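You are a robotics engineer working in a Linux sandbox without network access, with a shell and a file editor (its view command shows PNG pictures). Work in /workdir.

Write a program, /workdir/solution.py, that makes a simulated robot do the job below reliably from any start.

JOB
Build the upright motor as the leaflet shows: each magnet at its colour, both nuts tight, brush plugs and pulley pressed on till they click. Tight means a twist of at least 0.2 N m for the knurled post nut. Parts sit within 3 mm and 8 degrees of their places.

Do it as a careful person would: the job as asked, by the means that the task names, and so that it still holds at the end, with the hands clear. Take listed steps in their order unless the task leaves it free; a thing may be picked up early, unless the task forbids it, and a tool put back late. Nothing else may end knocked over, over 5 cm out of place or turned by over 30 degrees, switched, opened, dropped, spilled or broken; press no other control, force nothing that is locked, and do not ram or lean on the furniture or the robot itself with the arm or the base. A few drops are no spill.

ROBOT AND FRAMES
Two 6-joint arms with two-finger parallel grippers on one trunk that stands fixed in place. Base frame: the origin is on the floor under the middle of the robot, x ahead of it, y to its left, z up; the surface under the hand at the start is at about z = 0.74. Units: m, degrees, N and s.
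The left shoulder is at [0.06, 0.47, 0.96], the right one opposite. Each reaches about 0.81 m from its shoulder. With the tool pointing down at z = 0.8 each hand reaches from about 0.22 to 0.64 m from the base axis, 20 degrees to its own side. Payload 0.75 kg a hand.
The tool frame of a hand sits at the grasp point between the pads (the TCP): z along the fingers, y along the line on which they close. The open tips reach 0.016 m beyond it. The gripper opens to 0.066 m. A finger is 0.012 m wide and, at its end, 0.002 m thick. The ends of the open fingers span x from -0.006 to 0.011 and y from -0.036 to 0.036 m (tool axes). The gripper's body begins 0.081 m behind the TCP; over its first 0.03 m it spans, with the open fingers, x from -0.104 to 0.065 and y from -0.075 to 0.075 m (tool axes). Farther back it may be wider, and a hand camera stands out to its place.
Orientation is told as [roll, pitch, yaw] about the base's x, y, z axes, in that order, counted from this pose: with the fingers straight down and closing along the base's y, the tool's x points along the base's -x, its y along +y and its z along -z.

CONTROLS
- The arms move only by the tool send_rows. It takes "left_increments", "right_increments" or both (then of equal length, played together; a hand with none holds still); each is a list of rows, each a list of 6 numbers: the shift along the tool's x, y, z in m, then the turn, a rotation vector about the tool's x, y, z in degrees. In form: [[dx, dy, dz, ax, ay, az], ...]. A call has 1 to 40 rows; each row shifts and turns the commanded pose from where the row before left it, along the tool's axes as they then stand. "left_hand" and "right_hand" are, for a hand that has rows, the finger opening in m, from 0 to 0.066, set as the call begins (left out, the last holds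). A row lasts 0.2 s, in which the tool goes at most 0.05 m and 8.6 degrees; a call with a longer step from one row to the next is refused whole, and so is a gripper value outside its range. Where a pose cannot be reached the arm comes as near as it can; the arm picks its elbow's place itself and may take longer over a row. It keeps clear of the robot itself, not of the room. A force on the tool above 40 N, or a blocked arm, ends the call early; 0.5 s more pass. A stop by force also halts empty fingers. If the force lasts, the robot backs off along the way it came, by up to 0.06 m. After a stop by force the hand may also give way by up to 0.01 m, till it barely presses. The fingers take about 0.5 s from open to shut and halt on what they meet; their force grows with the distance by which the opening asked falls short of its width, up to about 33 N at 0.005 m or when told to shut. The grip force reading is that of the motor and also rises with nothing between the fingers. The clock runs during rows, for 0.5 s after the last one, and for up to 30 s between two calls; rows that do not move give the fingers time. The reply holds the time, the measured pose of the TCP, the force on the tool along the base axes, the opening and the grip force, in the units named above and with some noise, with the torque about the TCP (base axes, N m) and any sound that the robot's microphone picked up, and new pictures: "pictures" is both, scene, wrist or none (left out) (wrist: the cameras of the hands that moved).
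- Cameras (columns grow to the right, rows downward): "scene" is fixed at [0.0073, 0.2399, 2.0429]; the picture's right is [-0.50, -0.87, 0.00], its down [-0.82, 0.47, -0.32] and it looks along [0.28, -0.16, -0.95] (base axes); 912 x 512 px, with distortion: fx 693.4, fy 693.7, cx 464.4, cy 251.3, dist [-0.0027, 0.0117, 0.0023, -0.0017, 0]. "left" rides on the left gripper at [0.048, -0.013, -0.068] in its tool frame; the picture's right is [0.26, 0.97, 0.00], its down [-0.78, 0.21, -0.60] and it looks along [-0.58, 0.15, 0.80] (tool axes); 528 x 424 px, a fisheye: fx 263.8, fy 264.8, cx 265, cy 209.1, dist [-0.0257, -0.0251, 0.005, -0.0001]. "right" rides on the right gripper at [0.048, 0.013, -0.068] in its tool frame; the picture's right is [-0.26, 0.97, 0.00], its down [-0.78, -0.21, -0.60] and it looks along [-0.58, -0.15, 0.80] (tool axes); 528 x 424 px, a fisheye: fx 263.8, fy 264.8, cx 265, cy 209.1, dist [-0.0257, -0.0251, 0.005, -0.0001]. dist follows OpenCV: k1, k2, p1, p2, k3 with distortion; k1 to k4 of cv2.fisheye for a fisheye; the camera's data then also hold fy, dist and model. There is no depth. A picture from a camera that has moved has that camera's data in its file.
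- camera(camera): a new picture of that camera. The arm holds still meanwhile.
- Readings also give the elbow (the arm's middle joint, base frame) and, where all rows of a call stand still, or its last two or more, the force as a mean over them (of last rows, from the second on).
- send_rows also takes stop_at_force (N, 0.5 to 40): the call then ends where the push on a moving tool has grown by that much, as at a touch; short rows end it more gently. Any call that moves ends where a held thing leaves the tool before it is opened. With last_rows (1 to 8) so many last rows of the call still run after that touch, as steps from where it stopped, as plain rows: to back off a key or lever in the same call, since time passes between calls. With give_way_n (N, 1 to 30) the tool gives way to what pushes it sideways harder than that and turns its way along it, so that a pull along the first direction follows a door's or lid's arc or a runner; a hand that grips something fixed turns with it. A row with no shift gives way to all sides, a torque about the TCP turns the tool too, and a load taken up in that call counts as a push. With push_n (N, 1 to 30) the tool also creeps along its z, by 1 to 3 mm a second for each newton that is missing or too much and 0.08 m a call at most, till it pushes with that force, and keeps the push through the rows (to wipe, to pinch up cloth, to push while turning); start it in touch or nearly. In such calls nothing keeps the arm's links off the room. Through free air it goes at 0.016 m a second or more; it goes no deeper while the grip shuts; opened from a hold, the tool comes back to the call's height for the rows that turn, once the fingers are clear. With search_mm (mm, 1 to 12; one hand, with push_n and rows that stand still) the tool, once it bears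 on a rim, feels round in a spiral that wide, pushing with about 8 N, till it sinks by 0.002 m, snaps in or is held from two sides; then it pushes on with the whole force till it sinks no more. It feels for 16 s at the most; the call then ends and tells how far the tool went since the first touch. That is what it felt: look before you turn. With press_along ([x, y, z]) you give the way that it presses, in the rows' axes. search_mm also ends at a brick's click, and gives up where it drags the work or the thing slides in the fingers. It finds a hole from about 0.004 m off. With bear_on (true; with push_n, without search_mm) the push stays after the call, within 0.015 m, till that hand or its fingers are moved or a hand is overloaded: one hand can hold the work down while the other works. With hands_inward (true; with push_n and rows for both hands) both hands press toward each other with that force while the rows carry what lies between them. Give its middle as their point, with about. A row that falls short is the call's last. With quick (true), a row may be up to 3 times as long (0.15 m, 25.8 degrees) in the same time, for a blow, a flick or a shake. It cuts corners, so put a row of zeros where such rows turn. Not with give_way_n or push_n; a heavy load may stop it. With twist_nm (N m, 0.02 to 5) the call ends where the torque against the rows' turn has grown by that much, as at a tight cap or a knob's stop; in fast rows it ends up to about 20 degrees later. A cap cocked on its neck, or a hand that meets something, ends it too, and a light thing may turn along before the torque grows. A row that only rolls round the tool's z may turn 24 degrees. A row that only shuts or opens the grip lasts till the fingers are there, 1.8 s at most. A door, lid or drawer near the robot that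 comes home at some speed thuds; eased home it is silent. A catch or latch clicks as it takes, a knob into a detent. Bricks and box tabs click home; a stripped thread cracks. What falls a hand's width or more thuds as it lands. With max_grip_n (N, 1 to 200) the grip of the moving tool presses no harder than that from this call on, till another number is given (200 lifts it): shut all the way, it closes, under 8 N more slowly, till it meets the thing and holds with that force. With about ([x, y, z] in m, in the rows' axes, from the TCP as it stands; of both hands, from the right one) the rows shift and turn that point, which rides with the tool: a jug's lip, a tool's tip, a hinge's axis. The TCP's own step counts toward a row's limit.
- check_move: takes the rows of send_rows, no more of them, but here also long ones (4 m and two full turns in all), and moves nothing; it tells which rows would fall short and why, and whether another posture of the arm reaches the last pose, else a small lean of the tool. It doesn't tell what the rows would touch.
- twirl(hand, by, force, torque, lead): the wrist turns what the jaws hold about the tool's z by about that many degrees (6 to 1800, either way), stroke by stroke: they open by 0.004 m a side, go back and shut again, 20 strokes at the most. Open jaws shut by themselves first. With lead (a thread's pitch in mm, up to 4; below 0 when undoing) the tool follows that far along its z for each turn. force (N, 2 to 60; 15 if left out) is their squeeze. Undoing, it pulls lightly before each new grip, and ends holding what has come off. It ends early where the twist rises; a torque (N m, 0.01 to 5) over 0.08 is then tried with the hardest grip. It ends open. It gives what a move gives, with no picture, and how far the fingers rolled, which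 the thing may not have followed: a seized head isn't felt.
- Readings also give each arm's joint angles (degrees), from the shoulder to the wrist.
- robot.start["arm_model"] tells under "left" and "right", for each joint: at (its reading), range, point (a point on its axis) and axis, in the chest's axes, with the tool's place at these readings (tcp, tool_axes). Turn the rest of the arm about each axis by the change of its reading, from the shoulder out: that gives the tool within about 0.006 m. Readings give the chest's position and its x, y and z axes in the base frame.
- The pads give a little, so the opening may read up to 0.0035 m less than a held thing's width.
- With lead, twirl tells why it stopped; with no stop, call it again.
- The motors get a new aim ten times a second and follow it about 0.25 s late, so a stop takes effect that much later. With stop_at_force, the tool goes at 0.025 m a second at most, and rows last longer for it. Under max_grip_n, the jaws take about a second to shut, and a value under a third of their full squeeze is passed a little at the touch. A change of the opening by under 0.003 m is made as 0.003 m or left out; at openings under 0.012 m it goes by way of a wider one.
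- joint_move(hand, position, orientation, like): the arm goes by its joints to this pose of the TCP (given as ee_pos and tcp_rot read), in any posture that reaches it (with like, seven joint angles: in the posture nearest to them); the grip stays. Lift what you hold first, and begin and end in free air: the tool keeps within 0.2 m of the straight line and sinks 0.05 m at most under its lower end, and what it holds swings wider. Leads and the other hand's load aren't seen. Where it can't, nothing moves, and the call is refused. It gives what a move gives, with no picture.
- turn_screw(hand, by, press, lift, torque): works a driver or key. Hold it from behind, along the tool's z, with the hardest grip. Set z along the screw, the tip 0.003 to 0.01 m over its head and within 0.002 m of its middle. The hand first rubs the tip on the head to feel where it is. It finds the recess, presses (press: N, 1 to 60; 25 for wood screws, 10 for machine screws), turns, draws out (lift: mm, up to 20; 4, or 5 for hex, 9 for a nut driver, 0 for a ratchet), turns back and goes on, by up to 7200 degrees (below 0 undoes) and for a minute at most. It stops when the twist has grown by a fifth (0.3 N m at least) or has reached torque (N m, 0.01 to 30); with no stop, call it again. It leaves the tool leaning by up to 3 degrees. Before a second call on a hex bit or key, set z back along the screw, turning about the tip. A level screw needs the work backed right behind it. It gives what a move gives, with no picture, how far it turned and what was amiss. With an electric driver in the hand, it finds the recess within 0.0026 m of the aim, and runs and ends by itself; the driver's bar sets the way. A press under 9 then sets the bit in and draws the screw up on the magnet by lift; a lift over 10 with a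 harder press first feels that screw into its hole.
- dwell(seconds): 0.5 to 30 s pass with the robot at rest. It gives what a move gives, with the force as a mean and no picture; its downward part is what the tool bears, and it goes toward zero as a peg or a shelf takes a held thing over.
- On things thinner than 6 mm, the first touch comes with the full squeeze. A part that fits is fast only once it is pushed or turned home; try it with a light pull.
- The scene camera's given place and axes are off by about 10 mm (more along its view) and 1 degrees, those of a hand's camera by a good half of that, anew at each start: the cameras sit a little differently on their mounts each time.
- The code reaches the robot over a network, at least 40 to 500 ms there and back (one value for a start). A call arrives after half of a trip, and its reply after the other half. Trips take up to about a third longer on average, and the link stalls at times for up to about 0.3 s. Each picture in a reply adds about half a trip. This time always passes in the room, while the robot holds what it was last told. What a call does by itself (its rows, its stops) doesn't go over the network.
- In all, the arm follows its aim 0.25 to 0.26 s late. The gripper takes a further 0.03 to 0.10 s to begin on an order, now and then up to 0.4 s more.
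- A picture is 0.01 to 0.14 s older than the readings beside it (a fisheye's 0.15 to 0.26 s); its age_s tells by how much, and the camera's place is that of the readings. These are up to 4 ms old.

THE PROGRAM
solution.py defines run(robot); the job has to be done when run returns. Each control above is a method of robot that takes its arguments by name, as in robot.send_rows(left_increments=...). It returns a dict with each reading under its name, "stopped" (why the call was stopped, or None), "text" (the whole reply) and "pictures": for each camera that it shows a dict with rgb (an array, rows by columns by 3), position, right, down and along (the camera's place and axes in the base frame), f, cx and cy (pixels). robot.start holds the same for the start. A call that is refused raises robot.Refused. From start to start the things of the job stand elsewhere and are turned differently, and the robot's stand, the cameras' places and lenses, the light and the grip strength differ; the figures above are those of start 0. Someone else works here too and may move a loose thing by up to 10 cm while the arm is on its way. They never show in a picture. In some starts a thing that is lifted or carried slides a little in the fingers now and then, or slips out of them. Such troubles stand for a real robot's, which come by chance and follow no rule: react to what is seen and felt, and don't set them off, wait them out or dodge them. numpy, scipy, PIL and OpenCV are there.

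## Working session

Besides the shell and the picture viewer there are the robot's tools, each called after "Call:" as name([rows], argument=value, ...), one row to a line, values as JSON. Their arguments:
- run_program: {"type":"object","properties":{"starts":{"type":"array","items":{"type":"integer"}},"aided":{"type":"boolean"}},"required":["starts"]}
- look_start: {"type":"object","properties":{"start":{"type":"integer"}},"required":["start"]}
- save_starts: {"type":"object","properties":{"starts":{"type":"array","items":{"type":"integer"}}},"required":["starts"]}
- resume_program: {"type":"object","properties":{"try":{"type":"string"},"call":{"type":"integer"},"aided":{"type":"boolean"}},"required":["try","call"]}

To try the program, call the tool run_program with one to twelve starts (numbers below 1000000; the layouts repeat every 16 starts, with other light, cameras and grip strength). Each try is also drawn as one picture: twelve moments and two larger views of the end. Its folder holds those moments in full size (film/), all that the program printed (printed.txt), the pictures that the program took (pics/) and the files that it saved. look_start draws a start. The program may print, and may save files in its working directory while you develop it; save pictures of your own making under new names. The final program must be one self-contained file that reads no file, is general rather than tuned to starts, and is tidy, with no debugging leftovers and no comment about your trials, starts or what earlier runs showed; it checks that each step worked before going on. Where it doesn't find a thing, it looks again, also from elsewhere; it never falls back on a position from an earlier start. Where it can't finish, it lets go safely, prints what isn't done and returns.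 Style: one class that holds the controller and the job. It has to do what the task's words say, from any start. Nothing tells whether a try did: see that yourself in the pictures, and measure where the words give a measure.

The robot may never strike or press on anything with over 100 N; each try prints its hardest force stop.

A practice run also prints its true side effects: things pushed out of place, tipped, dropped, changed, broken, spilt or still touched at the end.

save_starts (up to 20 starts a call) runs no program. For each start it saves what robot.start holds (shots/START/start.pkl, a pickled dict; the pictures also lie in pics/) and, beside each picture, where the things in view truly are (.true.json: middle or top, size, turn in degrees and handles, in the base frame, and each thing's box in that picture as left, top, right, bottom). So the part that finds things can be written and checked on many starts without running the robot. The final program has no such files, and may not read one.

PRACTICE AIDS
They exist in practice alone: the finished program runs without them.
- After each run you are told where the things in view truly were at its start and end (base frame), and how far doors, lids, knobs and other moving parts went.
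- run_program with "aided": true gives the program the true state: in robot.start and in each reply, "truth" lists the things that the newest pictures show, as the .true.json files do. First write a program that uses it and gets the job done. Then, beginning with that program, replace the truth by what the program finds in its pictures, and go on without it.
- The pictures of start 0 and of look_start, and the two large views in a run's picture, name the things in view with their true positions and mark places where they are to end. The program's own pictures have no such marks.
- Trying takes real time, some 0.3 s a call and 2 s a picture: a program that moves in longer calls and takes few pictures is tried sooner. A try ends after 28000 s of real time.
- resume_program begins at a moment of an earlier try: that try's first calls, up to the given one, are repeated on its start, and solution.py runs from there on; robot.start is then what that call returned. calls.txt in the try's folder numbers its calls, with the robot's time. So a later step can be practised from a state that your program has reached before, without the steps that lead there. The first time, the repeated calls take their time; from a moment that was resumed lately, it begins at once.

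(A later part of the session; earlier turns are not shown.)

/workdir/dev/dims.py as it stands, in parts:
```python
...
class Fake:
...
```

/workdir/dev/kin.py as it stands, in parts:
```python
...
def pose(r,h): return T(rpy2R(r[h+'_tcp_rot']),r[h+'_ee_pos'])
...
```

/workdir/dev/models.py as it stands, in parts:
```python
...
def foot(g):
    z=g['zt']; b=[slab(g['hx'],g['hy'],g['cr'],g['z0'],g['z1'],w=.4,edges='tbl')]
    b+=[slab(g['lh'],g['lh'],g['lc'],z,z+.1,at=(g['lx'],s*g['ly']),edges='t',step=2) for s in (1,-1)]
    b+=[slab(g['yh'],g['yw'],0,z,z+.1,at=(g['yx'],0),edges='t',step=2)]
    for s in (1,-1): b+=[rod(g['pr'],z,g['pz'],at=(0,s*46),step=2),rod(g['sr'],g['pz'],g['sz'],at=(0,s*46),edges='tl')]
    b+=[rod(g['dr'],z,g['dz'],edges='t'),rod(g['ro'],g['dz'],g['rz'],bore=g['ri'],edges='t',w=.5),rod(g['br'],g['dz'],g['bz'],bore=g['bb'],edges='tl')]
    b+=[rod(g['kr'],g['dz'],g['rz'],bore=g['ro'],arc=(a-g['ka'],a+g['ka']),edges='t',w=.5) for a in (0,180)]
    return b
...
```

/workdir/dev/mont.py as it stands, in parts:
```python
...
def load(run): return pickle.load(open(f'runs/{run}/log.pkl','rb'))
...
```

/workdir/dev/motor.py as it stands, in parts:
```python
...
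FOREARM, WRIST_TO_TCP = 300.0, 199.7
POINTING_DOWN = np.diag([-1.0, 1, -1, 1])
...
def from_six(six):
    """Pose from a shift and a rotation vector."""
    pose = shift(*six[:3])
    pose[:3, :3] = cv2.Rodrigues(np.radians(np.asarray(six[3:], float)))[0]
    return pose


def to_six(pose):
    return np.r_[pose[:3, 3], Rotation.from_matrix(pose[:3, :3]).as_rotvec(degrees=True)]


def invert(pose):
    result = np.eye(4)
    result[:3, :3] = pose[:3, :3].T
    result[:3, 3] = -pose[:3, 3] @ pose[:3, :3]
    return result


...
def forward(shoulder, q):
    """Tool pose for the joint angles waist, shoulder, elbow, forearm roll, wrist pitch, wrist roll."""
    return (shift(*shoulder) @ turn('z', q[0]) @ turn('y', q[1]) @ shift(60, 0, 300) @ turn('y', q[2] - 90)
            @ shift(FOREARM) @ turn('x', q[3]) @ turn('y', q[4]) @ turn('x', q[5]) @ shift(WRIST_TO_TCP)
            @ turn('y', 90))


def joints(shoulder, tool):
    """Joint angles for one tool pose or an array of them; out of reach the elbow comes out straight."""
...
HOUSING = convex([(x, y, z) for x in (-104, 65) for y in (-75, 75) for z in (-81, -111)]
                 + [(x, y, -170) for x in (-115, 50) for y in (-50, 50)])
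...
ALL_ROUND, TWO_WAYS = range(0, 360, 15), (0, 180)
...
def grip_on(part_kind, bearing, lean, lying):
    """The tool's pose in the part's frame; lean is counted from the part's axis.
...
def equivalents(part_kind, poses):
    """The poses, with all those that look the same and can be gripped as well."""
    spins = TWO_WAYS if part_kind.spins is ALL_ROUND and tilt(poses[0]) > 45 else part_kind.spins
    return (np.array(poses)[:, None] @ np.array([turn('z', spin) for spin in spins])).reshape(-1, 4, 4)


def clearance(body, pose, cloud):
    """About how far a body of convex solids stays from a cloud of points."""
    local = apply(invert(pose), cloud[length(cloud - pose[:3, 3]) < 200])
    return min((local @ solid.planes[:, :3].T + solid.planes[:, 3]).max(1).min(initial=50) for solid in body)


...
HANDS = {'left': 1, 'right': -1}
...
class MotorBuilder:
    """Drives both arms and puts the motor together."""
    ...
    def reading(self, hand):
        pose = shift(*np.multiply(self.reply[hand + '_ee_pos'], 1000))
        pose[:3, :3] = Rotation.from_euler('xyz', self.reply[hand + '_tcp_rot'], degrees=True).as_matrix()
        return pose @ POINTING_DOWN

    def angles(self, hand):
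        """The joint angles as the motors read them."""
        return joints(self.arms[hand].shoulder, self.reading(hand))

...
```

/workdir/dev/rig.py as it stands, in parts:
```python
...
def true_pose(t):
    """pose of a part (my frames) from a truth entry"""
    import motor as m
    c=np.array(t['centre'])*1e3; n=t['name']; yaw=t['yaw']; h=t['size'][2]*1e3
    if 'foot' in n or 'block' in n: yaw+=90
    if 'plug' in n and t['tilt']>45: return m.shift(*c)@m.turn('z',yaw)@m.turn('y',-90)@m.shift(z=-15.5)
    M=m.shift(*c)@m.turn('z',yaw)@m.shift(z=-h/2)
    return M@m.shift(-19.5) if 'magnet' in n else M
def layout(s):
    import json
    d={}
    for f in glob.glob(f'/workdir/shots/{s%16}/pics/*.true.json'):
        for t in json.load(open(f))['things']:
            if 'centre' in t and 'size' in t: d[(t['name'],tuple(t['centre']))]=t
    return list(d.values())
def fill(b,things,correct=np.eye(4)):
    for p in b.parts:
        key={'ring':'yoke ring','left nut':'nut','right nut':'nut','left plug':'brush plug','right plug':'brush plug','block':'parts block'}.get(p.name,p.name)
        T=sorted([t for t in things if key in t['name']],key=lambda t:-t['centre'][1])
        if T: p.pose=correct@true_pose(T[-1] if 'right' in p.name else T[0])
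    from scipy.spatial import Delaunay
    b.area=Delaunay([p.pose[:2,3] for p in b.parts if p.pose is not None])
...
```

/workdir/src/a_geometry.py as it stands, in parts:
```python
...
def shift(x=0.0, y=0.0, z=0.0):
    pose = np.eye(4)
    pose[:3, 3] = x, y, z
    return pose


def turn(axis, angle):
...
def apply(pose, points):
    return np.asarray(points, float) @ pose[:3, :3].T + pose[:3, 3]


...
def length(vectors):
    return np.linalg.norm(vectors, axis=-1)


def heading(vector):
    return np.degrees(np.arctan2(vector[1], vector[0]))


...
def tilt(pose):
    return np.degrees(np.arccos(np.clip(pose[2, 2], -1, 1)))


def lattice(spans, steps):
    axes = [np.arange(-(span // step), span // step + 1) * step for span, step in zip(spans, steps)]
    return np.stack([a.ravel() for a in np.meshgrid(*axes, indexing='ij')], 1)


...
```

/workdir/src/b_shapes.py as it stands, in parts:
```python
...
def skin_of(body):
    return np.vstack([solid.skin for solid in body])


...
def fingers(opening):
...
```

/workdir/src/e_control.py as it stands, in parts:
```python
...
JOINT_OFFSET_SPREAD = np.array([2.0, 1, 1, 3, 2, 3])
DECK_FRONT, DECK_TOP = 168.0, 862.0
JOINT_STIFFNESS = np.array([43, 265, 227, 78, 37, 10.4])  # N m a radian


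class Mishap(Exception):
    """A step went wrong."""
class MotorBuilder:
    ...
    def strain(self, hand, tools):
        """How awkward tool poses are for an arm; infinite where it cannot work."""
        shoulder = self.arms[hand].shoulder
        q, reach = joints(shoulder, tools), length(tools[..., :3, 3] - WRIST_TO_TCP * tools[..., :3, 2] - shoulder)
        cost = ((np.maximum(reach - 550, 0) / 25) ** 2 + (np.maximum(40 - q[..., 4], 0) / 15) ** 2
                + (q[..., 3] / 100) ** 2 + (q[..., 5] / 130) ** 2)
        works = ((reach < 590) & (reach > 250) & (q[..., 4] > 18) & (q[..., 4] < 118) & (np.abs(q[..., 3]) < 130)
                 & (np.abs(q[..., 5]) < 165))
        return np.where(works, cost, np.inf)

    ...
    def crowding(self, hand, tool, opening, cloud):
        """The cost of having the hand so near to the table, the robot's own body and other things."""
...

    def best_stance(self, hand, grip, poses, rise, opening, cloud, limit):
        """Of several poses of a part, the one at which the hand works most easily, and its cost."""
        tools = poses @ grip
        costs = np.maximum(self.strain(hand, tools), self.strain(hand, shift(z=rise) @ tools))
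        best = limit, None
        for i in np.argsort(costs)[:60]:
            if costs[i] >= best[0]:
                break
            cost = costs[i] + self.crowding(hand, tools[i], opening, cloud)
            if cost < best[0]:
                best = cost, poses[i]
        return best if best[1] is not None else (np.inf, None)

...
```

```bash
cd /workdir && cat src/f_seeing.py src/g_handling.py dev/rig.py runs/021_start0/solution.py
```

```text
    # ---------------------------------------------------------- seeing the parts

    def debug(self, *a): pass

    def survey_views(self, hand):
        """Pictures of this arm's side of the table."""
        views = []
        for x, y in ((120, 60), (-100, 60), (-100, 200), (120, 200)):
            self.swing(hand, self.viewpoint(hand, self.foot[:3, 3] + [x, HANDS[hand] * y, 0], 250))
            views.append(self.look(hand))
        return views

    def refit_resting(self, part, view, doubt):
        """Fits a loose part that lies within so many mm of where it was last seen."""
        others, middle = self.scenery(part), shift(*apply(part.pose, part.kind.skin.mean(0)))
        round_now = part.kind.spins is ALL_ROUND and tilt(part.pose) < 45
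        poses = [middle @ turn('z', yaw) @ invert(middle) @ part.pose for yaw in ((0,) if round_now else range(-9, 10, 3))]
        poses = search([view], part.kind.body, poses, lattice((doubt, doubt, 1), (doubt / 10, doubt / 10, 1)), 1.2, others)
        found = best_fit([view], part.kind.body, poses[:3], [2, 2, 0.3, 0.02, 0.02, 0.01 if round_now else 4], others,
                         frame=middle)
        self.debug('rest', view, part.kind.body, found, to_six(invert(middle) @ found.pose @ invert(part.pose) @ middle))
        if found.support < 0.55:
            part.pose = None
            raise Mishap(f'the {part.name} is not where it was')
        part.pose = found.pose

    def refit_held(self, hand, view):
        """Measures how the part sits between the fingers."""
        part, tool = self.arms[hand].held, self.tool(hand)
        pivot, expected = tool @ shift(*FINGERTIP), tool @ invert(part.grip)
        poses = [pivot @ turn('y', angle) @ invert(pivot) @ expected for angle in range(-12, 13, 2)]
        poses = search([view], part.kind.body, poses, lattice((4, 3, 5), (0.5, 0.5, 0.5)) @ tool[:3, :3].T, 1.0)
        found = best_fit([view], part.kind.body, [expected, *poses[:4]], [1.5, 0.5, 1.5, 1.5, 3, 2],
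                         self.scenery(part), frame=pivot)
        self.debug('held', view, part.kind.body, found, to_six(invert(pivot) @ found.pose @ invert(expected) @ pivot))
        if found.support > 0.5:
            part.grip = invert(found.pose) @ tool
        view.obstacles.append((part.kind.body, tool @ invert(part.grip)))

    def refit_motor(self, view):
        """Measures the foot anew, and takes the fitted parts along with it."""
        others = self.scenery()[1:]
        level = shift(*self.foot[:2, 3], self.table) @ turn('z', heading(self.foot[:2, 0]))
        pose = search([view], FOOT, [level], lattice((4, 4, 1), (0.5, 0.5, 1)), 1.2, others)[0]
        found = fit([view], FOOT, pose, [2, 2, 0.3, 0.05, 0.05, 1], others, prior=level)
        self.debug('foot', view, FOOT, found, to_six(invert(self.foot) @ found.pose))
        if found.support > 0.6 and found.seen > 50:
            for part in self.parts:
                if part.fitted:
                    part.pose = found.pose @ invert(self.foot) @ part.pose
            self.foot = found.pose
        return found

    def refit_shaft(self, view):
        """Measures how the armature leans in its bush."""
        part = self.armature
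        seat, others = self.foot @ part.seat, self.scenery(part)
        poses = [seat @ from_six([0, 0, 0, *angles]) for angles in lattice((3, 3, 0), (1, 1, 1))]
        poses = search([view], part.kind.body, poses, lattice((0.5, 0.5, 0.5), (0.5, 0.5, 0.5)), 1.0, others)
        found = best_fit([view], part.kind.body, [part.pose, *poses[:3]], [0.2, 0.2, 0.3, 2, 2, 0.01], others, prior=seat)
        self.debug('shaft', view, part.kind.body, found, to_six(invert(seat) @ found.pose))
        if found.support > 0.6 and found.seen > 60:
            part.pose = found.pose

    def misfit(self, part, view):
        """How far a part that has been put in lies from its seat."""
        seat, others = part.pose, self.scenery(part)
        shifts = lattice((3, 3, 0), (0.5, 0.5, 1))
        poses = [search([view], part.kind.body, [shift(z=z) @ seat], shifts, 1.0, others)[0] for z in (0, 2.5, 5, 8)]
        found = best_fit([view], part.kind.body, poses, [1, 1, 1, 2, 2, 0.01 if part.kind.spins is ALL_ROUND else 4], others)
        self.debug('placed', view, part.kind.body, found, to_six(invert(seat) @ found.pose))
        return found

    # ---------------------------------------------------------- handling

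    def squeeze(self, hand, opening, **options):
        self.send(hand, [], rest=4, opening=opening, **options)

    def carried(self, hand):
        """The true pose of what the hand holds."""
        return self.tool(hand) @ invert(self.arms[hand].held.grip)

    def pick(self, part, plan):
        hand, arm = plan.hand, self.arms[plan.hand]
        part.pose = plan.start
        rise = apply(part.pose, part.kind.skin)[:, 2].max() - apply(part.pose, part.kind.hold)[2] + 8
        self.make_way_for(hand)
        self.travel(hand, self.reachable(hand, shift(z=rise + 20) @ part.pose @ plan.grip), opening=WIDE_OPEN)
        self.refit_resting(part, self.look(hand), 12)
        goal = part.pose @ plan.grip
        self.glide(hand, shift(z=rise) @ goal, opening=self.free_opening(hand, goal, part))
        self.settle(hand, shift(z=rise) @ goal, 2.0, 5)
        self.refit_resting(part, self.look(hand), 3)
        goal = part.pose @ plan.grip
        self.glide(hand, goal, pace=4)
        self.settle(hand, goal, 1.5, 3)
        self.debug('at grasp', None, None, None, to_six(invert(goal) @ self.tool(hand)))
        self.squeeze(hand, 0, max_grip_n=200)
        self.debug('shut', None, None, None, (self.opening(hand), self.reply[hand + '_finger_force']))
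        part.grip, part.pose, arm.held = invert(part.pose) @ self.tool(hand), None, part
        self.glide(hand, shift(z=25) @ self.tool(hand), pace=4)
        self.refit_held(hand, self.look(hand))

    def over_seat(self, seat, height, on_shaft=False):
        """The true pose of a part on its way down to its seat, at a height over the table."""
        pose = self.foot @ shift(z=height - seat[2, 3]) @ seat
        if on_shaft:
            pose[:2, 3] = apply(self.armature.pose, [0, 0, height - self.armature.seat[2, 3]])[:2]
        return pose

    def align(self, hand, seat, height, on_shaft):
        """Holds the part at a height over its seat and measures both anew."""
        part = self.arms[hand].held
        for _ in range(2):
            self.settle(hand, self.over_seat(seat, height, on_shaft) @ part.grip, tries=5)
            view = self.look(hand)
            self.refit_held(hand, view)
            self.refit_motor(view)
            if on_shaft:
                self.refit_shaft(view)

    def thread(self, hand, mouth, play, lift, tries):
        """Pecks about a mouth, a true point, until the held part's lower end sinks in."""
        arm, part = self.arms[hand], self.arms[hand].held
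        point = invert(part.grip)[:3, 3]
        spots = lattice((3.6, 3.6), (0.3, 0.3))
        sight = mouth[:2] - apply(self.tool(hand), arm.mount[:3, 3])[:2]
        belief = np.exp(-0.5 * (length(spots) ** 2 - 0.6 * (spots @ sight / length(sight)) ** 2) / 0.9 ** 2)
        nearby = length(spots[:, None] - spots) < play
        at = self.carried(hand)[:3, 3] - mouth
        q = joints(arm.shoulder, shift(z=-4.5 - at[2]) @ arm.command)
        for _ in range(tries):
            aim = spots[(nearby @ belief).argmax()]
            q = self.steer(hand, q, point, np.r_[0.7 * (aim - at[:2]), 0])
            self.bounce(hand, q, lift)
            at = self.carried(hand)[:3, 3] - mouth
            self.debug('peck', None, None, None, (mouth[2] - self.table, aim, at, self.reply[hand + '_wrist_force']))
            if at[2] < -2.2:
                excess = at[:2] * max(1 - 0.7 * play / length(at[:2]), 0)
                part.grip = invert(shift(*-excess) @ self.carried(hand)) @ self.tool(hand)
                return True
            belief *= 1 - 0.8 * np.exp(-0.5 * (length(spots - at[:2]) / (0.6 * play)) ** 2)
        return False

    def lower(self, hand, seat, height, on_shaft=False):
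        """Lowers the held part toward a height, and tells how far above it the part has stayed."""
        goal = self.over_seat(seat, height, on_shaft)
        self.glide(hand, shift(*goal[:3, 3] - self.carried(hand)[:3, 3]) @ self.tool(hand), pace=3)
        self.debug('lower', None, None, None, (height, self.carried(hand)[:3, 3] - goal[:3, 3], self.reply[hand + '_wrist_force']))
        return self.carried(hand)[2, 3] - goal[2, 3]

    def enter(self, hand, seat):
        """Brings the held part through all the mouths on the way to its seat."""
        part = self.arms[hand].held
        top, _, on_shaft = part.mouths[0]
        self.travel(hand, self.over_seat(seat, top + 14, on_shaft) @ part.grip)
        self.align(hand, seat, top + 6, on_shaft)
        for height, play, on_shaft in part.mouths:
            lift = 22 if height == top else min(top - height + 1.5, 22)
            for _ in range(4):
                if height < top:
                    self.lower(hand, seat, height + 3, on_shaft)
                if self.thread(hand, self.over_seat(seat, height, on_shaft)[:3, 3], play, lift, 10):
                    break
                self.glide(hand, shift(z=lift - 5) @ self.tool(hand))
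                self.refit_held(hand, self.look(hand))
            else:
                raise Mishap(f'the {part.name} does not go in')

    def let_go(self, hand, pose):
        arm = self.arms[hand]
        part, arm.held = arm.held, None
        part.pose = pose
        self.squeeze(hand, self.free_opening(hand, self.tool(hand), part))
        self.glide(hand, self.reachable(hand, shift(z=30) @ self.tool(hand)), pace=5)

    def set_down(self, hand, pose):
        """Puts the held part on the table."""
        part = self.arms[hand].held
        self.travel(hand, shift(z=22) @ pose @ part.grip)
        self.refit_held(hand, self.look(hand))
        self.settle(hand, shift(z=8) @ pose @ part.grip, 2.0, 3)
        self.glide(hand, shift(z=-2.5) @ pose @ part.grip, pace=2)
        self.let_go(hand, shift(*self.carried(hand)[:2, 3] - pose[:2, 3]) @ pose)

    def loaded(self, hand, q, point, force):
        """Joint aims that make the arm, stopped at the angles q, press with a force at a point on the tool."""
        shoulder = self.arms[hand].shoulder
        levers = [apply(forward(shoulder, q + 0.01 * unit) - forward(shoulder, q), point) / np.radians(10) for unit in np.eye(6)]
        return q + np.degrees(levers @ np.asarray(force, float) / JOINT_STIFFNESS)
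"""dev harness: logs calls, checkpoints the builder"""
import pickle, numpy as np, time, os, cv2, glob
cv2.setNumThreads(1)
np.set_printoptions(precision=2, suppress=True, linewidth=200)
class Logged:
    def __init__(s, robot):
        s._r=robot; s.start=robot.start; s.Refused=robot.Refused; s.log=[dict(name='start',kw={},r=robot.start,tag='')]; s.tag=''
    def __getattr__(s,name):
        def f(**kw):
            r=getattr(s._r,name)(**kw); s.log.append(dict(name=name,kw=kw,r=r,tag=s.tag)); return r
        return f
    def save(s): pickle.dump(s.log,open('log.pkl','wb'))
def truth(r,name): return [t for t in r.get('truth',[]) if name in t['name']]
def true_pose(t):
    """pose of a part (my frames) from a truth entry"""
    import motor as m
    c=np.array(t['centre'])*1e3; n=t['name']; yaw=t['yaw']; h=t['size'][2]*1e3
    if 'foot' in n or 'block' in n: yaw+=90
    if 'plug' in n and t['tilt']>45: return m.shift(*c)@m.turn('z',yaw)@m.turn('y',-90)@m.shift(z=-15.5)
    M=m.shift(*c)@m.turn('z',yaw)@m.shift(z=-h/2)
    return M@m.shift(-19.5) if 'magnet' in n else M
def layout(s):
    import json
    d={}
    for f in glob.glob(f'/workdir/shots/{s%16}/pics/*.true.json'):
        for t in json.load(open(f))['things']:
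            if 'centre' in t and 'size' in t: d[(t['name'],tuple(t['centre']))]=t
    return list(d.values())
def fill(b,things,correct=np.eye(4)):
    for p in b.parts:
        key={'ring':'yoke ring','left nut':'nut','right nut':'nut','left plug':'brush plug','right plug':'brush plug','block':'parts block'}.get(p.name,p.name)
        T=sorted([t for t in things if key in t['name']],key=lambda t:-t['centre'][1])
        if T: p.pose=correct@true_pose(T[-1] if 'right' in p.name else T[0])
    from scipy.spatial import Delaunay
    b.area=Delaunay([p.pose[:2,3] for p in b.parts if p.pose is not None])
def overlay(view,body,pose,others=(),out=420,half=None):
    import motor as m
    _,uv,_,_=m.visible_edges(view,body,pose,others)
    if not len(uv): uv=np.array([[264.,212]]); half=200
    c=(uv.min(0)+uv.max(0))/2; half=half or (uv.max(0)-uv.min(0)).max()/2+14; s=out/2/half
    im=cv2.warpAffine(view.lens['rgb'][:,:,::-1],np.array([[-s,0,out/2+s*c[0]],[0,-s,out/2+s*c[1]]]),(out,out),flags=cv2.INTER_CUBIC)
    im=(255*(im/255.)**.75).astype(np.uint8)
    for u in uv: cv2.circle(im,tuple(int(v) for v in (out/2-(u-c)*s)*4),3,(0,255,0),-1,cv2.LINE_8,2)
    return im
def instrument(b,R,folder='dbg'):
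    os.makedirs(folder,exist_ok=True); out=open('debug.txt','a')
    def debug(tag,view,body,found,info=None):
        n=len(R.log)-1+R.base; line=f"{n} {tag} "+(f"sup {found.support:.2f} n {found.seen:.0f} " if found is not None else '')+(' '.join(str(np.round(x,2)) for x in info) if isinstance(info,tuple) else str(info))
        out.write(line+'\n'); out.flush()
        if view is not None:
            im=overlay(view,body,found.pose); cv2.putText(im,f'{n} {tag} {found.support:.2f}',(4,14),0,.5,(0,0,255),1); cv2.imwrite(f"{folder}/{n:04d}_{tag.replace(' ','_')}.png",im)
    b.debug=debug
def checkpoint(b,R,name):
    d={k:v for k,v in b.__dict__.items() if k not in('robot','debug','reply')}
    import copy,motor as m
    kinds={id(v):k for k,v in m.KINDS.items()}
    class P(pickle.Pickler):
        def persistent_id(s,o): return kinds.get(id(o))
    with open(f'ck_{name}.pkl','wb') as f: P(f).dump((d,len(R.log)-1+R.base))
    print('checkpoint',name,'call',len(R.log)-1+R.base)
def restore(b,R,path):
    import motor as m
    class U(pickle.Unpickler):
        def persistent_load(s,k): return m.KINDS[k]
    d,R.base=U(open(path,'rb')).load(); b.__dict__.update(d); b.robot=R; b.reply=R.start
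Logged.base=0

def notes(r): return [l for l in r['text'].split('\n') if not l.startswith(('left_','right_','chest','left joints','right joints'))]
def all_truth(R):
    d={}
    for l in R.log:
        for t in l['r'].get('truth',[]):
            if 'centre' in t and 'size' in t: d.setdefault((t['name'],tuple(np.round(t['centre'],2))),t)
    return list(d.values())
import sys; sys.path.insert(0,'/workdir/dev')
from rig import *
from motor import *
def run(robot):
    R=Logged(robot); b=MotorBuilder(R); instrument(b,R)
    try:
        for h in HANDS: b.calibrate_camera(h)
        R.tag='survey'
        for h in HANDS: b.make_way_for(h); b.calibrate_arm(h); b.survey_views(h)
        R.tag=''
        T=all_truth(R); fill(b,T,b.foot@invert(true_pose([t for t in T if 'foot' in t['name']][0])))
        checkpoint(b,R,'cal')
        for p in b.parts[:7]:
            b.debug(p.name,None,None,None,'------')
            pl=b.plan(p,p.pose,shift(z=3)@b.foot@p.seat,p.mouths[0][0]-p.seat[2,3]+11); h=pl.hand; print(p.name,h,pl.lean,round(pl.cost,1))
            if 'nut' in p.name: pl.grip=shift(*p.kind.hold)@POINTING_DOWN@shift(-.5,0,-16)
            seat=invert(b.foot)@shift(z=-3)@pl.goal
            b.pick(p,pl); b.enter(h,seat)
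            if 'nut' in p.name: break
            b.lower(h,seat,seat[2,3]-3,p.name=='collar')
            b.let_go(h,b.foot@seat); p.fitted=True; v=b.look(h); b.refit_motor(v); b.misfit(p,v)
            if p.name in('armature','collar'): b.refit_shaft(v)
            checkpoint(b,R,p.name)
        b.lower(h,seat,84); checkpoint(b,R,'nut on')
        def tr(): return [(t['name'][:8],t['centre'],t['yaw']) for t in b.reply['truth'] if ('nut' in t['name'] or 'bridge' in t['name'] or 'foot' in t['name']) and abs(t['centre'][1]-.06)<.06]
        b.look(h); print(tr()); b.arms[h].held=None
        for k in range(6):
            r=b.call('twirl',hand=h,by=720,force=12,lead=1.0,torque=0.3); print(notes(r),r['stopped'],r[h+'_torque'],to_six(invert(b.foot)@b.tool(h)))
            b.arms[h].command=b.reading(h); b.call('camera',camera=h); print([(t['name'][:8],t['centre'],t['yaw']) for t in b.reply.get('truth',[]) if ('nut' in t['name'] or 'foot' in t['name']) and abs(t['centre'][1]-.06)<.06]); b.reply=r
            if 'twist' in r['text'] or 'tight' in r['text']: break
    finally: R.save()
```

```bash
cd /workdir && cat runs/024*/solution.py && cat dev/dims.py | head -30 && cat /tmp/plans.py; ls runs; cat > /tmp/stiff.py <<'E'
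import pickle,glob
from rig import *
from motor import *
from dims import *
log=pickle.load(open(glob.glob('/workdir/runs/021*/log.pkl')[0],'rb'))
class F: start=log[0]['r']
b=MotorBuilder(F)
rows=[]
for l in log[1:]:
    if l['name']!='send_rows': continue
    b.reply=l['r']
    for h in HANDS:
        k=h+'_increments'
        if k in l['kw']:
            a=b.arms[h]
            for r in l['kw'][k]: a.command=a.command@from_six(np.array(r)*[1e3,1e3,1e3,1,1,1])
            if l['r']['stopped']: a.command=b.reading(h); continue
            q=b.angles(h); qc=joints(a.shoulder,a.command); T=forward(a.shoulder,q)
            J=[]
            for u in np.eye(6):
                T2=forward(a.shoulder,q+.01*u); J.append(np.r_[(T2[:3,3]-T[:3,3])/1e3,T[:3,:3]@np.radians(to_six(invert(T)@T2)[3:])]/np.radians(.01))
            tau=np.array(J)@np.r_[l['r'][h+'_wrist_force'],l['r'][h+'_torque']]
            rows.append(np.r_[qc-q,tau])
R=np.array(rows)
for j in range(6):
    x,y=np.radians(R[:,j]),R[:,6+j]; p=np.polyfit(x,y,1); print(j,'K',p,'inv',1/np.polyfit(y,x,1)[0],'r',np.corrcoef(x,y)[0,1],'dq range',np.percentile(R[:,j],[2,50,98]),'tau',np.percentile(y,[2,50,98]))
E
./py /tmp/stiff.py
```

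```text
import sys,re; sys.path.insert(0,'/workdir/dev')
from rig import *
from motor import *
def run(robot):
    R=Logged(robot); b=MotorBuilder(R); instrument(b,R)
    try:
        h='left'; b.park('right'); arm=b.arms[h]
        b.calibrate_camera(h); b.arms['right'].mount=np.eye(4); b.calibrate_arm(h)
        T=layout(0); fill(b,T,b.foot@invert(true_pose([t for t in T if 'foot' in t['name']][0])))
        b.parts[5].mouths=b.parts[5].mouths[2:]
        for p in b.parts[5:7]:
            pl=b.plan(p,p.pose,shift(z=3)@b.foot@p.seat,30); h=pl.hand
            if 'nut' in p.name: pl.grip=shift(0,0,5)@POINTING_DOWN@shift(-2,0,-16); b.free_opening=lambda *a:33
            seat=invert(b.foot)@shift(z=-3)@pl.goal
            b.pick(p,pl); b.enter(h,seat)
            if 'nut' in p.name: del b.free_opening
            b.lower(h,seat,max(seat[2,3]-3,86*('nut' in p.name)))
            b.let_go(h,b.foot@seat); p.fitted=True
        checkpoint(b,R,'nut on')
        def tr(): return [(t['name'][:3],t['centre'],t['yaw']) for t in b.reply.get('truth',[]) if ('nut' in t['name'] or 'foot' in t['name']) and abs(t['centre'][1]-.06)<.06]
        def stance(lean):
            at=apply(b.foot,[0,POST_Y,91]); return shift(*at)@turn('z',heading(at-arm.shoulder))@turn('y',-lean)@POINTING_DOWN@shift(0,0,-13.5)
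        def roll(a,step,wait,**o):
            n=int(np.ceil(abs(a)/step)); r=b.call('send_rows',**{h+'_increments':[[0]*6]*wait+[[0,0,0,0,0,a/n]]*n+[[0]*6]},**o)
            arm.command=b.reading(h) if r['stopped'] else arm.command@turn('z',a); return r
        def tw(): return round(float(np.dot(b.reply[h+'_torque'],b.reading(h)[:3,2])),3), round(float(wrap(joints(arm.shoulder,arm.command)[5]-b.angles(h)[5])),2)
        b.glide(h,shift(z=20)@stance(6),opening=36); b.refit_motor(b.look(h)); b.glide(h,stance(6)); b.settle(h,stance(6),1.0)
        print(b.reply["left joints allow a turn about the tool's z of"],b.angles(h))
        roll(-100,20,0)
        for k in range(14):
            r=roll(200,20,6,**{h+'_hand':0,'max_grip_n':4}); t=tw(); w=b.opening(h); f=r[h+'_finger_force']
            r2=roll(-200,20,3,**{h+'_hand':.036},pictures='wrist'); print(k,t,w,f,notes(r)[1:],r['stopped'],tw(),tr(),to_six(invert(stance(6)@turn('z',-100))@b.tool(h))[:3])
        checkpoint(b,R,'run down')
    finally: R.save()
"""offline: rebuild views from a run's log, fit model dimensions"""
from rig import *
from motor import *
class Fake:
    def __init__(s,start): s.start=start
def builder(ck):
    st=pickle.load(open('/workdir/shots/0/start.pkl','rb')); R=Fake(st); b=MotorBuilder(R); restore(b,R,ck); return b,R
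def log_of(run):
    return pickle.load(open(glob.glob(f'/workdir/runs/{run}*')[0]+'/log.pkl','rb'))
def view_at(b,L,n,base=0):
    r=L[n-base]['r']; b.reply=r; hand=[h for h in r['pictures'] if h!='scene'][0]; tool=b.tool(hand)
    v=make_view(r['pictures'][hand],tool@b.arms[hand].mount,[(fingers(b.opening(hand)),tool)]); v.tool=tool; v.hand=hand; v.n=n
    return v
def dimfit(model,g,free,items,reaches=(5,4,3,2,2),sig=2.,pose_sd=(10,10,10,5,5,.01)):
    """items: [view, pose, others, group]; poses in a group move together (in the body frame)"""
    g0=dict(g); groups=sorted({it[3] for it in items}); nf=len(free)
    for reach in reaches:
        A=[];D=[];W=[]
        for v,M,others,grp in items:
            eye=apply(invert(M),v.camera[:3,3]); body=model(g); E=outline(body,eye)
            ok=~hidden(body,E[:,:3],eye)&in_sight(v,apply(M,E[:,:3]),others); i=np.flatnonzero(ok)
            P=apply(M,E[i,:3]); uv=project(v,P); al=(project(v,P+.05*E[i,3:6]@M[:3,:3].T)-uv)/.05; sc=length(al)+1e-9; n=al[:,::-1]*[1,-1]/sc[:,None]
            d,st=nearest_edges(v,uv,n,reach); J=np.zeros((len(i),nf+6*len(groups)))
            for a,key in enumerate(free):
                for e in (.002,-.002):
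                    E2=outline(model({**g,key:g[key]+e}),eye)
                    if len(E2)==len(E): J[:,a]=((project(v,apply(M,E2[i,:3]))-uv)*n).sum(1)/e; break
            k=nf+6*groups.index(grp)
            J[:,k:k+6]=np.stack([((project(v,apply(M@from_six(e),E[i,:3]))-uv)*n).sum(1)/1e-3 for e in np.eye(6)*1e-3],1)
            A.append(J);D.append(d);W.append(np.minimum(st,20)/20*E[i,6]*np.minimum(1,sc/1.5))
from dims import *
import sys
for s in range(16):
    R=Fake(pickle.load(open(f'/workdir/shots/{s}/start.pkl','rb'))); b=MotorBuilder(R); T=layout(s)
    b.foot=true_pose([t for t in T if 'foot' in t['name']][0]); fill(b,T); out=[]; t0=time.time()
    for p in b.parts[:11]:
        if p.pose is None: out.append('?'); continue
        txt=''
        for k in range(3):
            try: pl,final=b.route(p)
            except Mishap: txt+='FAIL'; break
            txt+=f"{pl.hand[0]}{tilt(pl.goal@pl.grip@POINTING_DOWN):.0f}/{pl.cost:.0f}"+('' if final else '>')
            if final: break
            p.pose=pl.goal
        out.append(txt); p.pose=b.foot@p.seat
    print(s,' '.join(out),f'{time.time()-t0:.0f}s')
002_start1
003_start0
004_start0
005_start0
006_start0
006_start22
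006_start7
007_start0
008_start0
009_start1
009_start11
009_start13
009_start14
009_start4
009_start7
010_start1
011_start0
012_start0
013_start0
014_start0
015_start0
016_start0
017_start0
018_start0
019_start0
020_start0
021_start0
022_start0
023_start0
024_start0
0 K [-19.74   0.02] inv -263.7741635155521 r -0.27354362107260743 dq range [-0.47 -0.1   0.35] tau [-0.61  0.04  0.55]
1 K [-2.5  -0.52] inv -197.8479680516612 r -0.11250490419443308 dq range [-1.74  0.04 16.47] tau [-4.97 -0.69  2.28]
2 K [-30.78  -0.08] inv -342.4612586521497 r -0.2997788000526221 dq range [-1.82  0.51  1.49] tau [-2.57 -0.72  2.82]
3 K [-1.68  0.02] inv -142.61087111826012 r -0.10858097842593825 dq range [-1.21 -0.19  0.66] tau [-0.21  0.03  0.26]
4 K [-0.05  0.01] inv -5628.436444812713 r -0.00297681509886475 dq range [-13.5  -0.4   0.3] tau [-1.64 -0.18  2.13]
5 K [-4.16  0.  ] inv -14.952722771650311 r -0.5277260769311478 dq range [-0.78 -0.07  0.92] tau [-0.11  0.01  0.1 ]
```

View /workdir/start0/pics/000_scene.png

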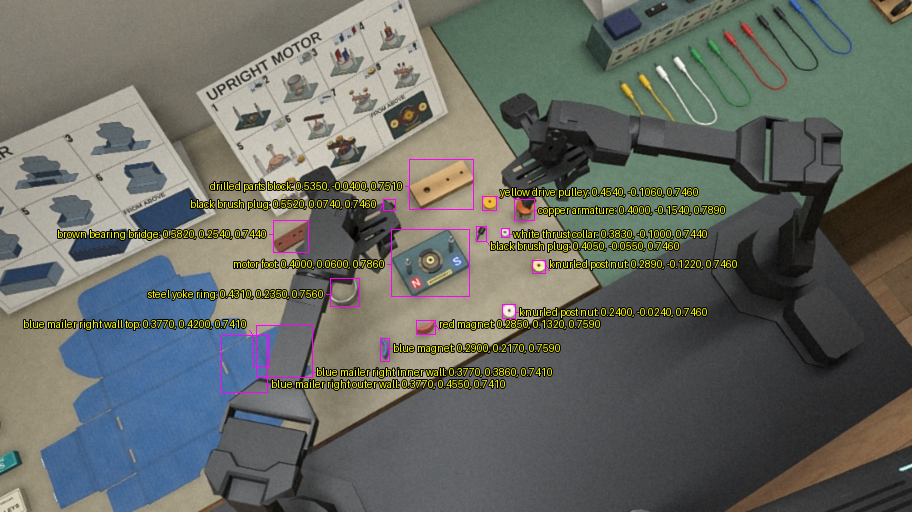

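```bash
cd /workdir && python3 - <<'E'
import re
p='src/e_control.py'; s=open(p).read()
i=s.index("    def best_stance(")
s=s[:i]+'''    def best_stance(self, hand, tools, costs, opening, cloud):
        """Of tool poses with their costs, the index and the cost of the one that is best once crowding is counted."""
        best = None, np.inf
        for i in np.argsort(costs)[:40]:
            if costs[i] < best[1]:
                best = min(best, (i, costs[i] + self.crowding(hand, tools[i], opening, cloud)), key=lambda pair: pair[1])
        return best

    def free_places(self, part, pose):
        """Poses like this one, shifted and turned, on bare table within the area that the parts came from."""
        middle = apply(pose, part.kind.skin.mean(0))
        radius = length(apply(pose, part.kind.skin)[:, :2] - middle[:2]).max()
        spots = self.foot[:2, 3] + lattice((300, 300), (25, 25))
        spots = spots[self.area.find_simplex(spots) >= 0]
        spots = spots[KDTree(self.cloud(part)[:, :2]).query(spots)[0] > radius + 25]
        yaws = (0,) if part.kind.spins is ALL_ROUND and tilt(pose) < 45 else range(0, 360, 15)
        return [pose] + [shift(*spot) @ turn('z', yaw) @ shift(*-middle[:2]) @ pose for spot in spots for yaw in yaws]

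    def route(self, part):
        """The next carry of a part: to its seat, or to a place on the table from which the rest is easier."""
        kind, cloud, lying = part.kind, self.cloud(part), tilt(part.pose) > 45
        starts, seats, places = (equivalents(kind, poses) for poses in (
            [part.pose], [self.foot @ part.seat], self.free_places(part, part.pose)))
        leans = [side * lean for side in (1, -1) for lean in range(35, 146, 5)] if lying else range(-35, 41, 5)
        carries = [Record(hand=hand, grip=grip_on(kind, bearing, lean, lying))
                   for hand in HANDS for lean in leans for bearing in kind.bearings]

        def effort(carry, poses, rise):
            return np.maximum(*(self.strain(carry.hand, shift(z=z) @ poses @ carry.grip) for z in (0, rise)))

        for carry in carries:
            i, carry.take = self.best_stance(carry.hand, starts @ carry.grip, effort(carry, starts, 40),
                                             kind.width + 10, cloud)
            j, carry.put = self.best_stance(carry.hand, shift(z=3) @ seats @ carry.grip,
                                            effort(carry, seats, part.mouths[0][0] - part.seat[2, 3] + 14),
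                                            kind.width + 5, cloud)
            carry.start, carry.seat, carry.efforts = starts[i], invert(self.foot) @ seats[j], effort(carry, places, 40)
        onward = np.full(len(places), np.inf)
        for _ in range(3):
            onward = SET_DOWN_COST + np.min([c.efforts + min(c.put, (c.efforts + onward).min()) for c in carries], 0)
        best = Record(cost=np.inf)
        for carry in carries:
            if carry.take + min(carry.put, (carry.efforts + onward).min()) < best.cost:
                i, put = self.best_stance(carry.hand, places @ carry.grip, carry.efforts + onward, kind.width + 10, cloud)
                carry.cost, carry.place = carry.take + min(put, carry.put), places[i] if put < carry.put else None
                best = min(best, carry, key=lambda c: c.cost)
        if best.cost == np.inf:
            raise Mishap(f'no arm can take the {part.name} to its place')
        return best
'''
s=s.replace('''                + (q[..., 3] / 100) ** 2 + (q[..., 5] / 130) ** 2)''','''                + (q[..., 3] / 100) ** 2 + (q[..., 5] / 130) ** 2 + 7.5 * (1 + tools[..., 2, 2]))''')
s=s.replace("DECK_FRONT, DECK_TOP = 168.0, 862.0\n","DECK_FRONT, DECK_TOP = 168.0, 862.0\nSET_DOWN_COST = 5.0\n")
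open(p,'w').write(s)
E
./build; cat > /tmp/plans.py <<'E'
from dims import *
import sys
for s in map(int,sys.argv[1:]):
    R=Fake(pickle.load(open(f'/workdir/shots/{s}/start.pkl','rb'))); b=MotorBuilder(R); T=layout(s)
    b.foot=true_pose([t for t in T if 'foot' in t['name']][0]); fill(b,T); out=[]; t0=time.time()
    ln=[]
    for y in (46,-46):
        at=apply(b.foot,[0,y,91]); d=min(length((at-b.arms[h].shoulder)[:2]) for h in HANDS); ln.append(round(np.degrees(np.arcsin(max(d-592,0)/184))))
    for p in b.parts[:11]:
        if p.pose is None: out.append('?'); continue
        txt=''
        for k in range(4):
            try: pl=b.route(p)
            except Mishap: txt+='FAIL'; break
            txt+=f"{pl.hand[0]}{tilt(pl.start@pl.grip@POINTING_DOWN):.0f}/{pl.cost:.0f}"+('' if pl.place is None else '>')
            if pl.place is None: break
            p.pose=pl.place
        out.append(txt); p.pose=b.foot@p.seat
    print(s,b.foot[:2,3].round(),ln,' '.join(out),f'{time.time()-t0:.0f}s',flush=True)
E
(./py /tmp/plans.py 0 1 2 3 4 5 6 7 > /tmp/p1.txt 2>&1 & ./py /tmp/plans.py 8 9 10 11 12 13 14 15 > /tmp/p2.txt 2>&1; wait); cat /tmp/p1.txt /tmp/p2.txt
```

```text
0 [400.  60.] [0, 0] l0/0 l0/3 l0/3 r20/2 r20/4 l5/1 l0/0 r10/2 l25/15>r40/6 r40/8 r25/2 11s
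1 [500.  10.] [4, 8] l20/2 l15/8 FAIL l30/3 l25/5 l25/4 l20/3 r15/3 r30/14>l55/7 FAIL r30/3 6s
2 [450. 110.] [0, 0] l5/0 l0/3 l0/3 l35/4 l0/1 l0/0 l0/0 l20/3 FAIL r40/9 r40/5 7s
3 [450.  60.] [0, 3] l5/0 l15/12>l0/4 l5/4 l5/0 l5/1 l10/1 l10/1 l20/3 FAIL r10/12>r10/11>r10/11>r10/11> l30/4 11s
4 [450. 110.] [0, 0] l5/0 l0/3 l0/3 l0/0 l15/3 l0/0 l0/0 l10/1 r45/11 FAIL l25/2 7s
5 [450.  60.] [0, 3] l5/0 l0/3 l5/5 l10/0 l25/5 l10/1 r10/6>l0/0 l15/1 r40/6 r5/11>r40/7 r30/4 10s
6 [400.  10.] [0, 0] l5/0 l0/3 l10/5 r10/1 l15/2 l10/1 l0/0 r5/0 r40/9 r40/8 r15/1 9s
7 [400. -90.] [0, 0] r0/0 r5/5 r10/6 r0/0 r30/6 l30/4 r0/0 r5/0 r25/13>l55/7 r15/12>l40/6 r0/0 11s
8 [400. -40.] [0, 0] l15/1 l10/6 l5/8>r0/3 r0/0 r0/1 l20/2 r10/2 r0/0 l0/17>r35/7 r5/12>r40/7 r5/0 14s
9 [450. -90.] [0, 0] r15/1 r15/8 r0/4 r0/0 r0/1 l40/7 r5/1 r0/0 FAIL r5/11>r0/11>r0/11>r0/11> r5/0 12s
10 [400.  10.] [0, 0] l20/1 l0/3 l10/6 r10/1 l15/2 l10/1 l20/2 r5/0 r15/12>r10/11>r5/11>r5/11> r25/15>l40/7 r15/1 15s
11 [450.  60.] [0, 3] l30/3 l0/3 l5/5 l10/0 l5/2 l10/1 l0/0 l25/3 r10/12>r10/11>r10/11>r10/11> r55/9 l10/1 11s
12 [450. -40.] [4, 0] l25/2 l15/8 r5/4 l25/2 r10/3 FAIL r15/2 r0/0 r30/14>l40/7 r0/10>r5/10>r5/10>r5/10> r10/1 12s
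13 [500. 110.] [0, 2] l5/0 l0/4 l5/5 l10/0 l10/2 FAIL l0/0 l20/3 r25/13>r15/12>r10/12>r10/12> FAIL l35/5 8s
14 [400. -90.] [0, 0] r15/1 l0/8>r0/3 r10/5 r25/2 r0/1 l30/4 r0/0 r5/0 r5/1 r50/9 r0/0 8s
15 [450.  60.] [0, 3] l5/0 l0/3 l5/4 r30/3 l5/2 l10/1 l0/0 l20/3 l30/15>r40/6 FAIL r30/3 8s
```

```bash
cd /workdir && cat > /tmp/why.py <<'E'
from dims import *
import sys
for s,n in ((1,2),(1,9),(2,8),(3,8),(4,9),(9,8),(12,5),(13,5),(13,9),(15,9)):
    R=Fake(pickle.load(open(f'/workdir/shots/{s}/start.pkl','rb'))); b=MotorBuilder(R); T=layout(s)
    b.foot=true_pose([t for t in T if 'foot' in t['name']][0]); fill(b,T)
    for p in b.parts[:n]: p.pose=b.foot@p.seat
    p=b.parts[n]; lying=tilt(p.pose)>45; cloud=b.cloud(p); k=p.kind
    print('layout',s,p.name,'foot',b.foot[:2,3],'at',apply(p.pose,k.hold),'axis',round(heading(p.pose[:2,2] if lying else p.pose[:2,0])),'dist',[(round(length((p.pose[:3,3]-b.arms[h].shoulder)[:2])),round(heading(p.pose[:3,3]-b.arms[h].shoulder))) for h in HANDS],'near',[(o.name,round(length(o.pose[:2,3]-apply(p.pose,k.hold)[:2]))) for o in b.parts[n+1:] if o.pose is not None and length(o.pose[:2,3]-p.pose[:2,3])<120])
    leans = [side * lean for side in (1, -1) for lean in range(35, 146, 5)] if lying else range(-50, 51, 5)
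    for h in HANDS:
      for name,poses in (('take',[p.pose]),('put',[shift(z=3)@b.foot@p.seat])):
        if name=='put' and lying: continue
        out=[]
        for lean in leans:
            for be in k.bearings:
                g=grip_on(k,be,lean,lying)
                for P in equivalents(k,poses):
                    t=P@g; w=length(apply(t,[0,0,-WRIST_TO_TCP])-b.arms[h].shoulder); body=[*fingers(k.width+5),HOUSING]
                    out.append((max(w,585)+abs(lean)*.01 if b.strain(h,t)==np.inf else 0+abs(lean)*.01,lean,round(w),round(float(b.strain(h,t)),1),round(clearance(body,t,cloud),1),round(apply(t, skin_of(body[1::2] + body[-1:]))[:, 2].min()-740)))
        print('   ',h,name,[o[1:] for o in sorted(out)[:3]])
E
./py /tmp/why.py
```

```text
layout 1 blue magnet foot [500.  10.] at [361.2  124.67 769.  ] axis -163 dist [(465, -47), (679, 62)] near []
    left take [(0, 457, 0.8, np.float64(35.5), 81), (0, 460, 0.3, np.float64(35.0), 81), (-5, 450, 0.7, np.float64(34.4), 82)]
    left put [(-25, 584, 3.5, np.float64(0.8), 91), (25, 588, 3.2, np.float64(0.8), 90), (-30, 573, 2.7, np.float64(0.6), 79)]
    right take [(-35, 587, 4.3, np.float64(29.7), 47), (35, 590, 4.3, np.float64(31.0), 63), (-40, 579, 3.9, np.float64(28.5), 34)]
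    right put [(-20, 586, 3.5, np.float64(1.4), 102), (-25, 575, 2.6, np.float64(1.2), 91), (25, 579, 2.3, np.float64(1.2), 90)]
layout 1 right plug foot [500.  10.] at [ 601.99 -181.66  746.  ] axis 132 dist [(867, -50), (619, 26)] near []
    left take [(35, 672, inf, np.float64(-33.9), -28), (-35, 675, inf, np.float64(-16.0), 10), (40, 682, inf, np.float64(-33.1), -15)]
    right take [(-55, 598, inf, np.float64(26.6), 38), (55, 598, inf, np.float64(-30.3), 22), (60, 598, inf, np.float64(-22.1), 34)]
layout 2 left plug foot [450. 110.] at [550.67  99.76 746.  ] axis -164 dist [(627, -36), (769, 48)] near [('block', 96)]
    left take [(-35, 535, 4.5, np.float64(-44.4), 10), (35, 534, 3.9, np.float64(-44.4), -28), (-40, 537, 3.8, np.float64(-44.4), 20)]
    right take [(35, 615, inf, np.float64(-44.4), -28), (-35, 617, inf, np.float64(-44.4), 10), (40, 621, inf, np.float64(-44.4), -15)]
layout 3 left plug foot [450.  60.] at [515.94 -52.18 746.  ] axis -29 dist [(675, -49), (612, 44)] near [('right plug', 52), ('block', 43)]
    left take [(-125, 583, 4.4, np.float64(-40.9), 22), (125, 588, 3.8, np.float64(-33.7), 38), (-130, 571, 3.9, np.float64(-43.0), 9)]
    right take [(135, 592, inf, np.float64(-43.9), 28), (-130, 592, inf, np.float64(-43.0), 9), (-135, 592, inf, np.float64(-43.9), -3)]
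layout 4 right plug foot [450. 110.] at [509.75 -31.1  746.  ] axis 120 dist [(693, -48), (624, 43)] near [('block', 86)]
    left take [(-50, 540, 3.6, np.float64(-39.0), 33), (50, 535, 4.9, np.float64(-44.5), 9), (-55, 553, 2.0, np.float64(-33.5), 38)]
    right take [(-125, 611, inf, np.float64(6.7), 22), (130, 611, inf, np.float64(8.3), 33), (125, 611, inf, np.float64(10.1), 38)]
layout 9 left plug foot [450. -90.] at [ 481.5  -188.17  746.  ] axis 39 dist [(784, -59), (487, 34)] near [('pulley', 79), ('block', 104)]
    left take [(70, 777, inf, np.float64(-3.3), 56), (-70, 777, inf, np.float64(-6.1), 46), (-65, 777, inf, np.float64(-4.3), 44)]
    right take [(70, 587, 2.7, np.float64(-3.3), 56), (75, 570, 0.9, np.float64(-4.1), 56), (80, 552, 0.1, np.float64(-4.7), 55)]
layout 12 bridge foot [450. -40.] at [577.   56.  741.2] axis -115 dist [(662, -39), (737, 46)] near []
    left take [(-35, 646, inf, np.float64(50.0), 19), (35, 646, inf, np.float64(50.0), 35), (40, 646, inf, np.float64(50.0), 31)]
    left put [(-20, 586, 3.6, np.float64(8.2), 133), (-25, 572, 2.5, np.float64(8.2), 122), (25, 577, 2.1, np.float64(8.2), 120)]
    right take [(-50, 588, 6.8, np.float64(-27.9), -19), (50, 591, inf, np.float64(-18.8), 16), (-45, 598, inf, np.float64(-27.9), -6)]
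    right put [(0, 583, 2.8, np.float64(8.2), 131), (0, 588, 2.4, np.float64(8.2), 131), (-5, 569, 1.7, np.float64(8.1), 132)]
layout 13 bridge foot [500. 110.] at [636.  235.  741.2] axis -106 dist [(622, -22), (910, 51)] near []
    left take [(-15, 619, inf, np.float64(50.0), 55), (20, 619, inf, np.float64(50.0), 45), (15, 619, inf, np.float64(39.1), 48)]
    left put [(0, 571, 1.7, np.float64(8.2), 131), (0, 576, 1.2, np.float64(8.2), 131), (-5, 560, 1.1, np.float64(8.2), 132)]
    right take [(-50, 764, inf, np.float64(-21.0), -19), (50, 767, inf, np.float64(0.4), 16), (-45, 774, inf, np.float64(-14.4), -6)]
    right put [(-50, 603, inf, np.float64(8.2), 59), (50, 606, inf, np.float64(7.9), 94), (-45, 612, inf, np.float64(8.1), 72)]
layout 13 right plug foot [500. 110.] at [657.92 -86.1  746.  ] axis 155 dist [(836, -43), (721, 31)] near []
    left take [(35, 653, inf, np.float64(-30.1), -28), (-35, 656, inf, np.float64(7.1), 10), (40, 661, inf, np.float64(-20.5), -15)]
    right take [(35, 639, inf, np.float64(-30.1), -28), (-35, 640, inf, np.float64(7.1), 10), (40, 641, inf, np.float64(-20.5), -15)]
layout 15 right plug foot [450.  60.] at [516.8  -34.39 746.  ] axis 159 dist [(698, -47), (640, 42)] near [('pulley', 75)]
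    left take [(-35, 535, 5.2, np.float64(-29.3), 10), (35, 533, 4.8, np.float64(-29.3), -28), (-40, 542, 4.3, np.float64(-29.8), 20)]
    right take [(-35, 585, 6.1, np.float64(-29.3), 10), (35, 585, 5.8, np.float64(-29.3), -28), (-40, 584, 5.5, np.float64(-29.8), 20)]
```

```bash
cd /workdir && ls runs/021_start0 runs/021_start0/film runs/024_start0/film && ./py -c "
import cv2,glob,numpy as np
f=sorted(glob.glob('runs/021_start0/film/*'))
ims=[cv2.imread(x) for x in f[:12]]; print(ims[0].shape)
ims=[cv2.resize(i,(480,int(480*i.shape[0]/i.shape[1]))) for i in ims]
cv2.imwrite('v/a.png',np.vstack([np.hstack(ims[i:i+3]) for i in range(0,12,3)]))"
```

```text
runs/021_start0:
calls.txt
ck_armature.pkl
ck_blue magnet.pkl
ck_bridge.pkl
ck_cal.pkl
ck_collar.pkl
ck_red magnet.pkl
ck_ring.pkl
dbg
debug.txt
film
film.png
log.pkl
pics
printed.txt
solution.py

runs/021_start0/film:
00_0s.png
01_28s.png
02_55s.png
03_72s.png
04_102s.png
05_133s.png
06_180s.png
07_230s.png
08_295s.png
09_354s.png
10_445s.png
11_531s.png

runs/024_start0/film:
00_0s.png
01_21s.png
02_44s.png
03_65s.png
04_82s.png
05_100s.png
06_124s.png
07_149s.png
08_178s.png
09_219s.png
10_261s.png
11_315s.png
(400, 640, 3)
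```

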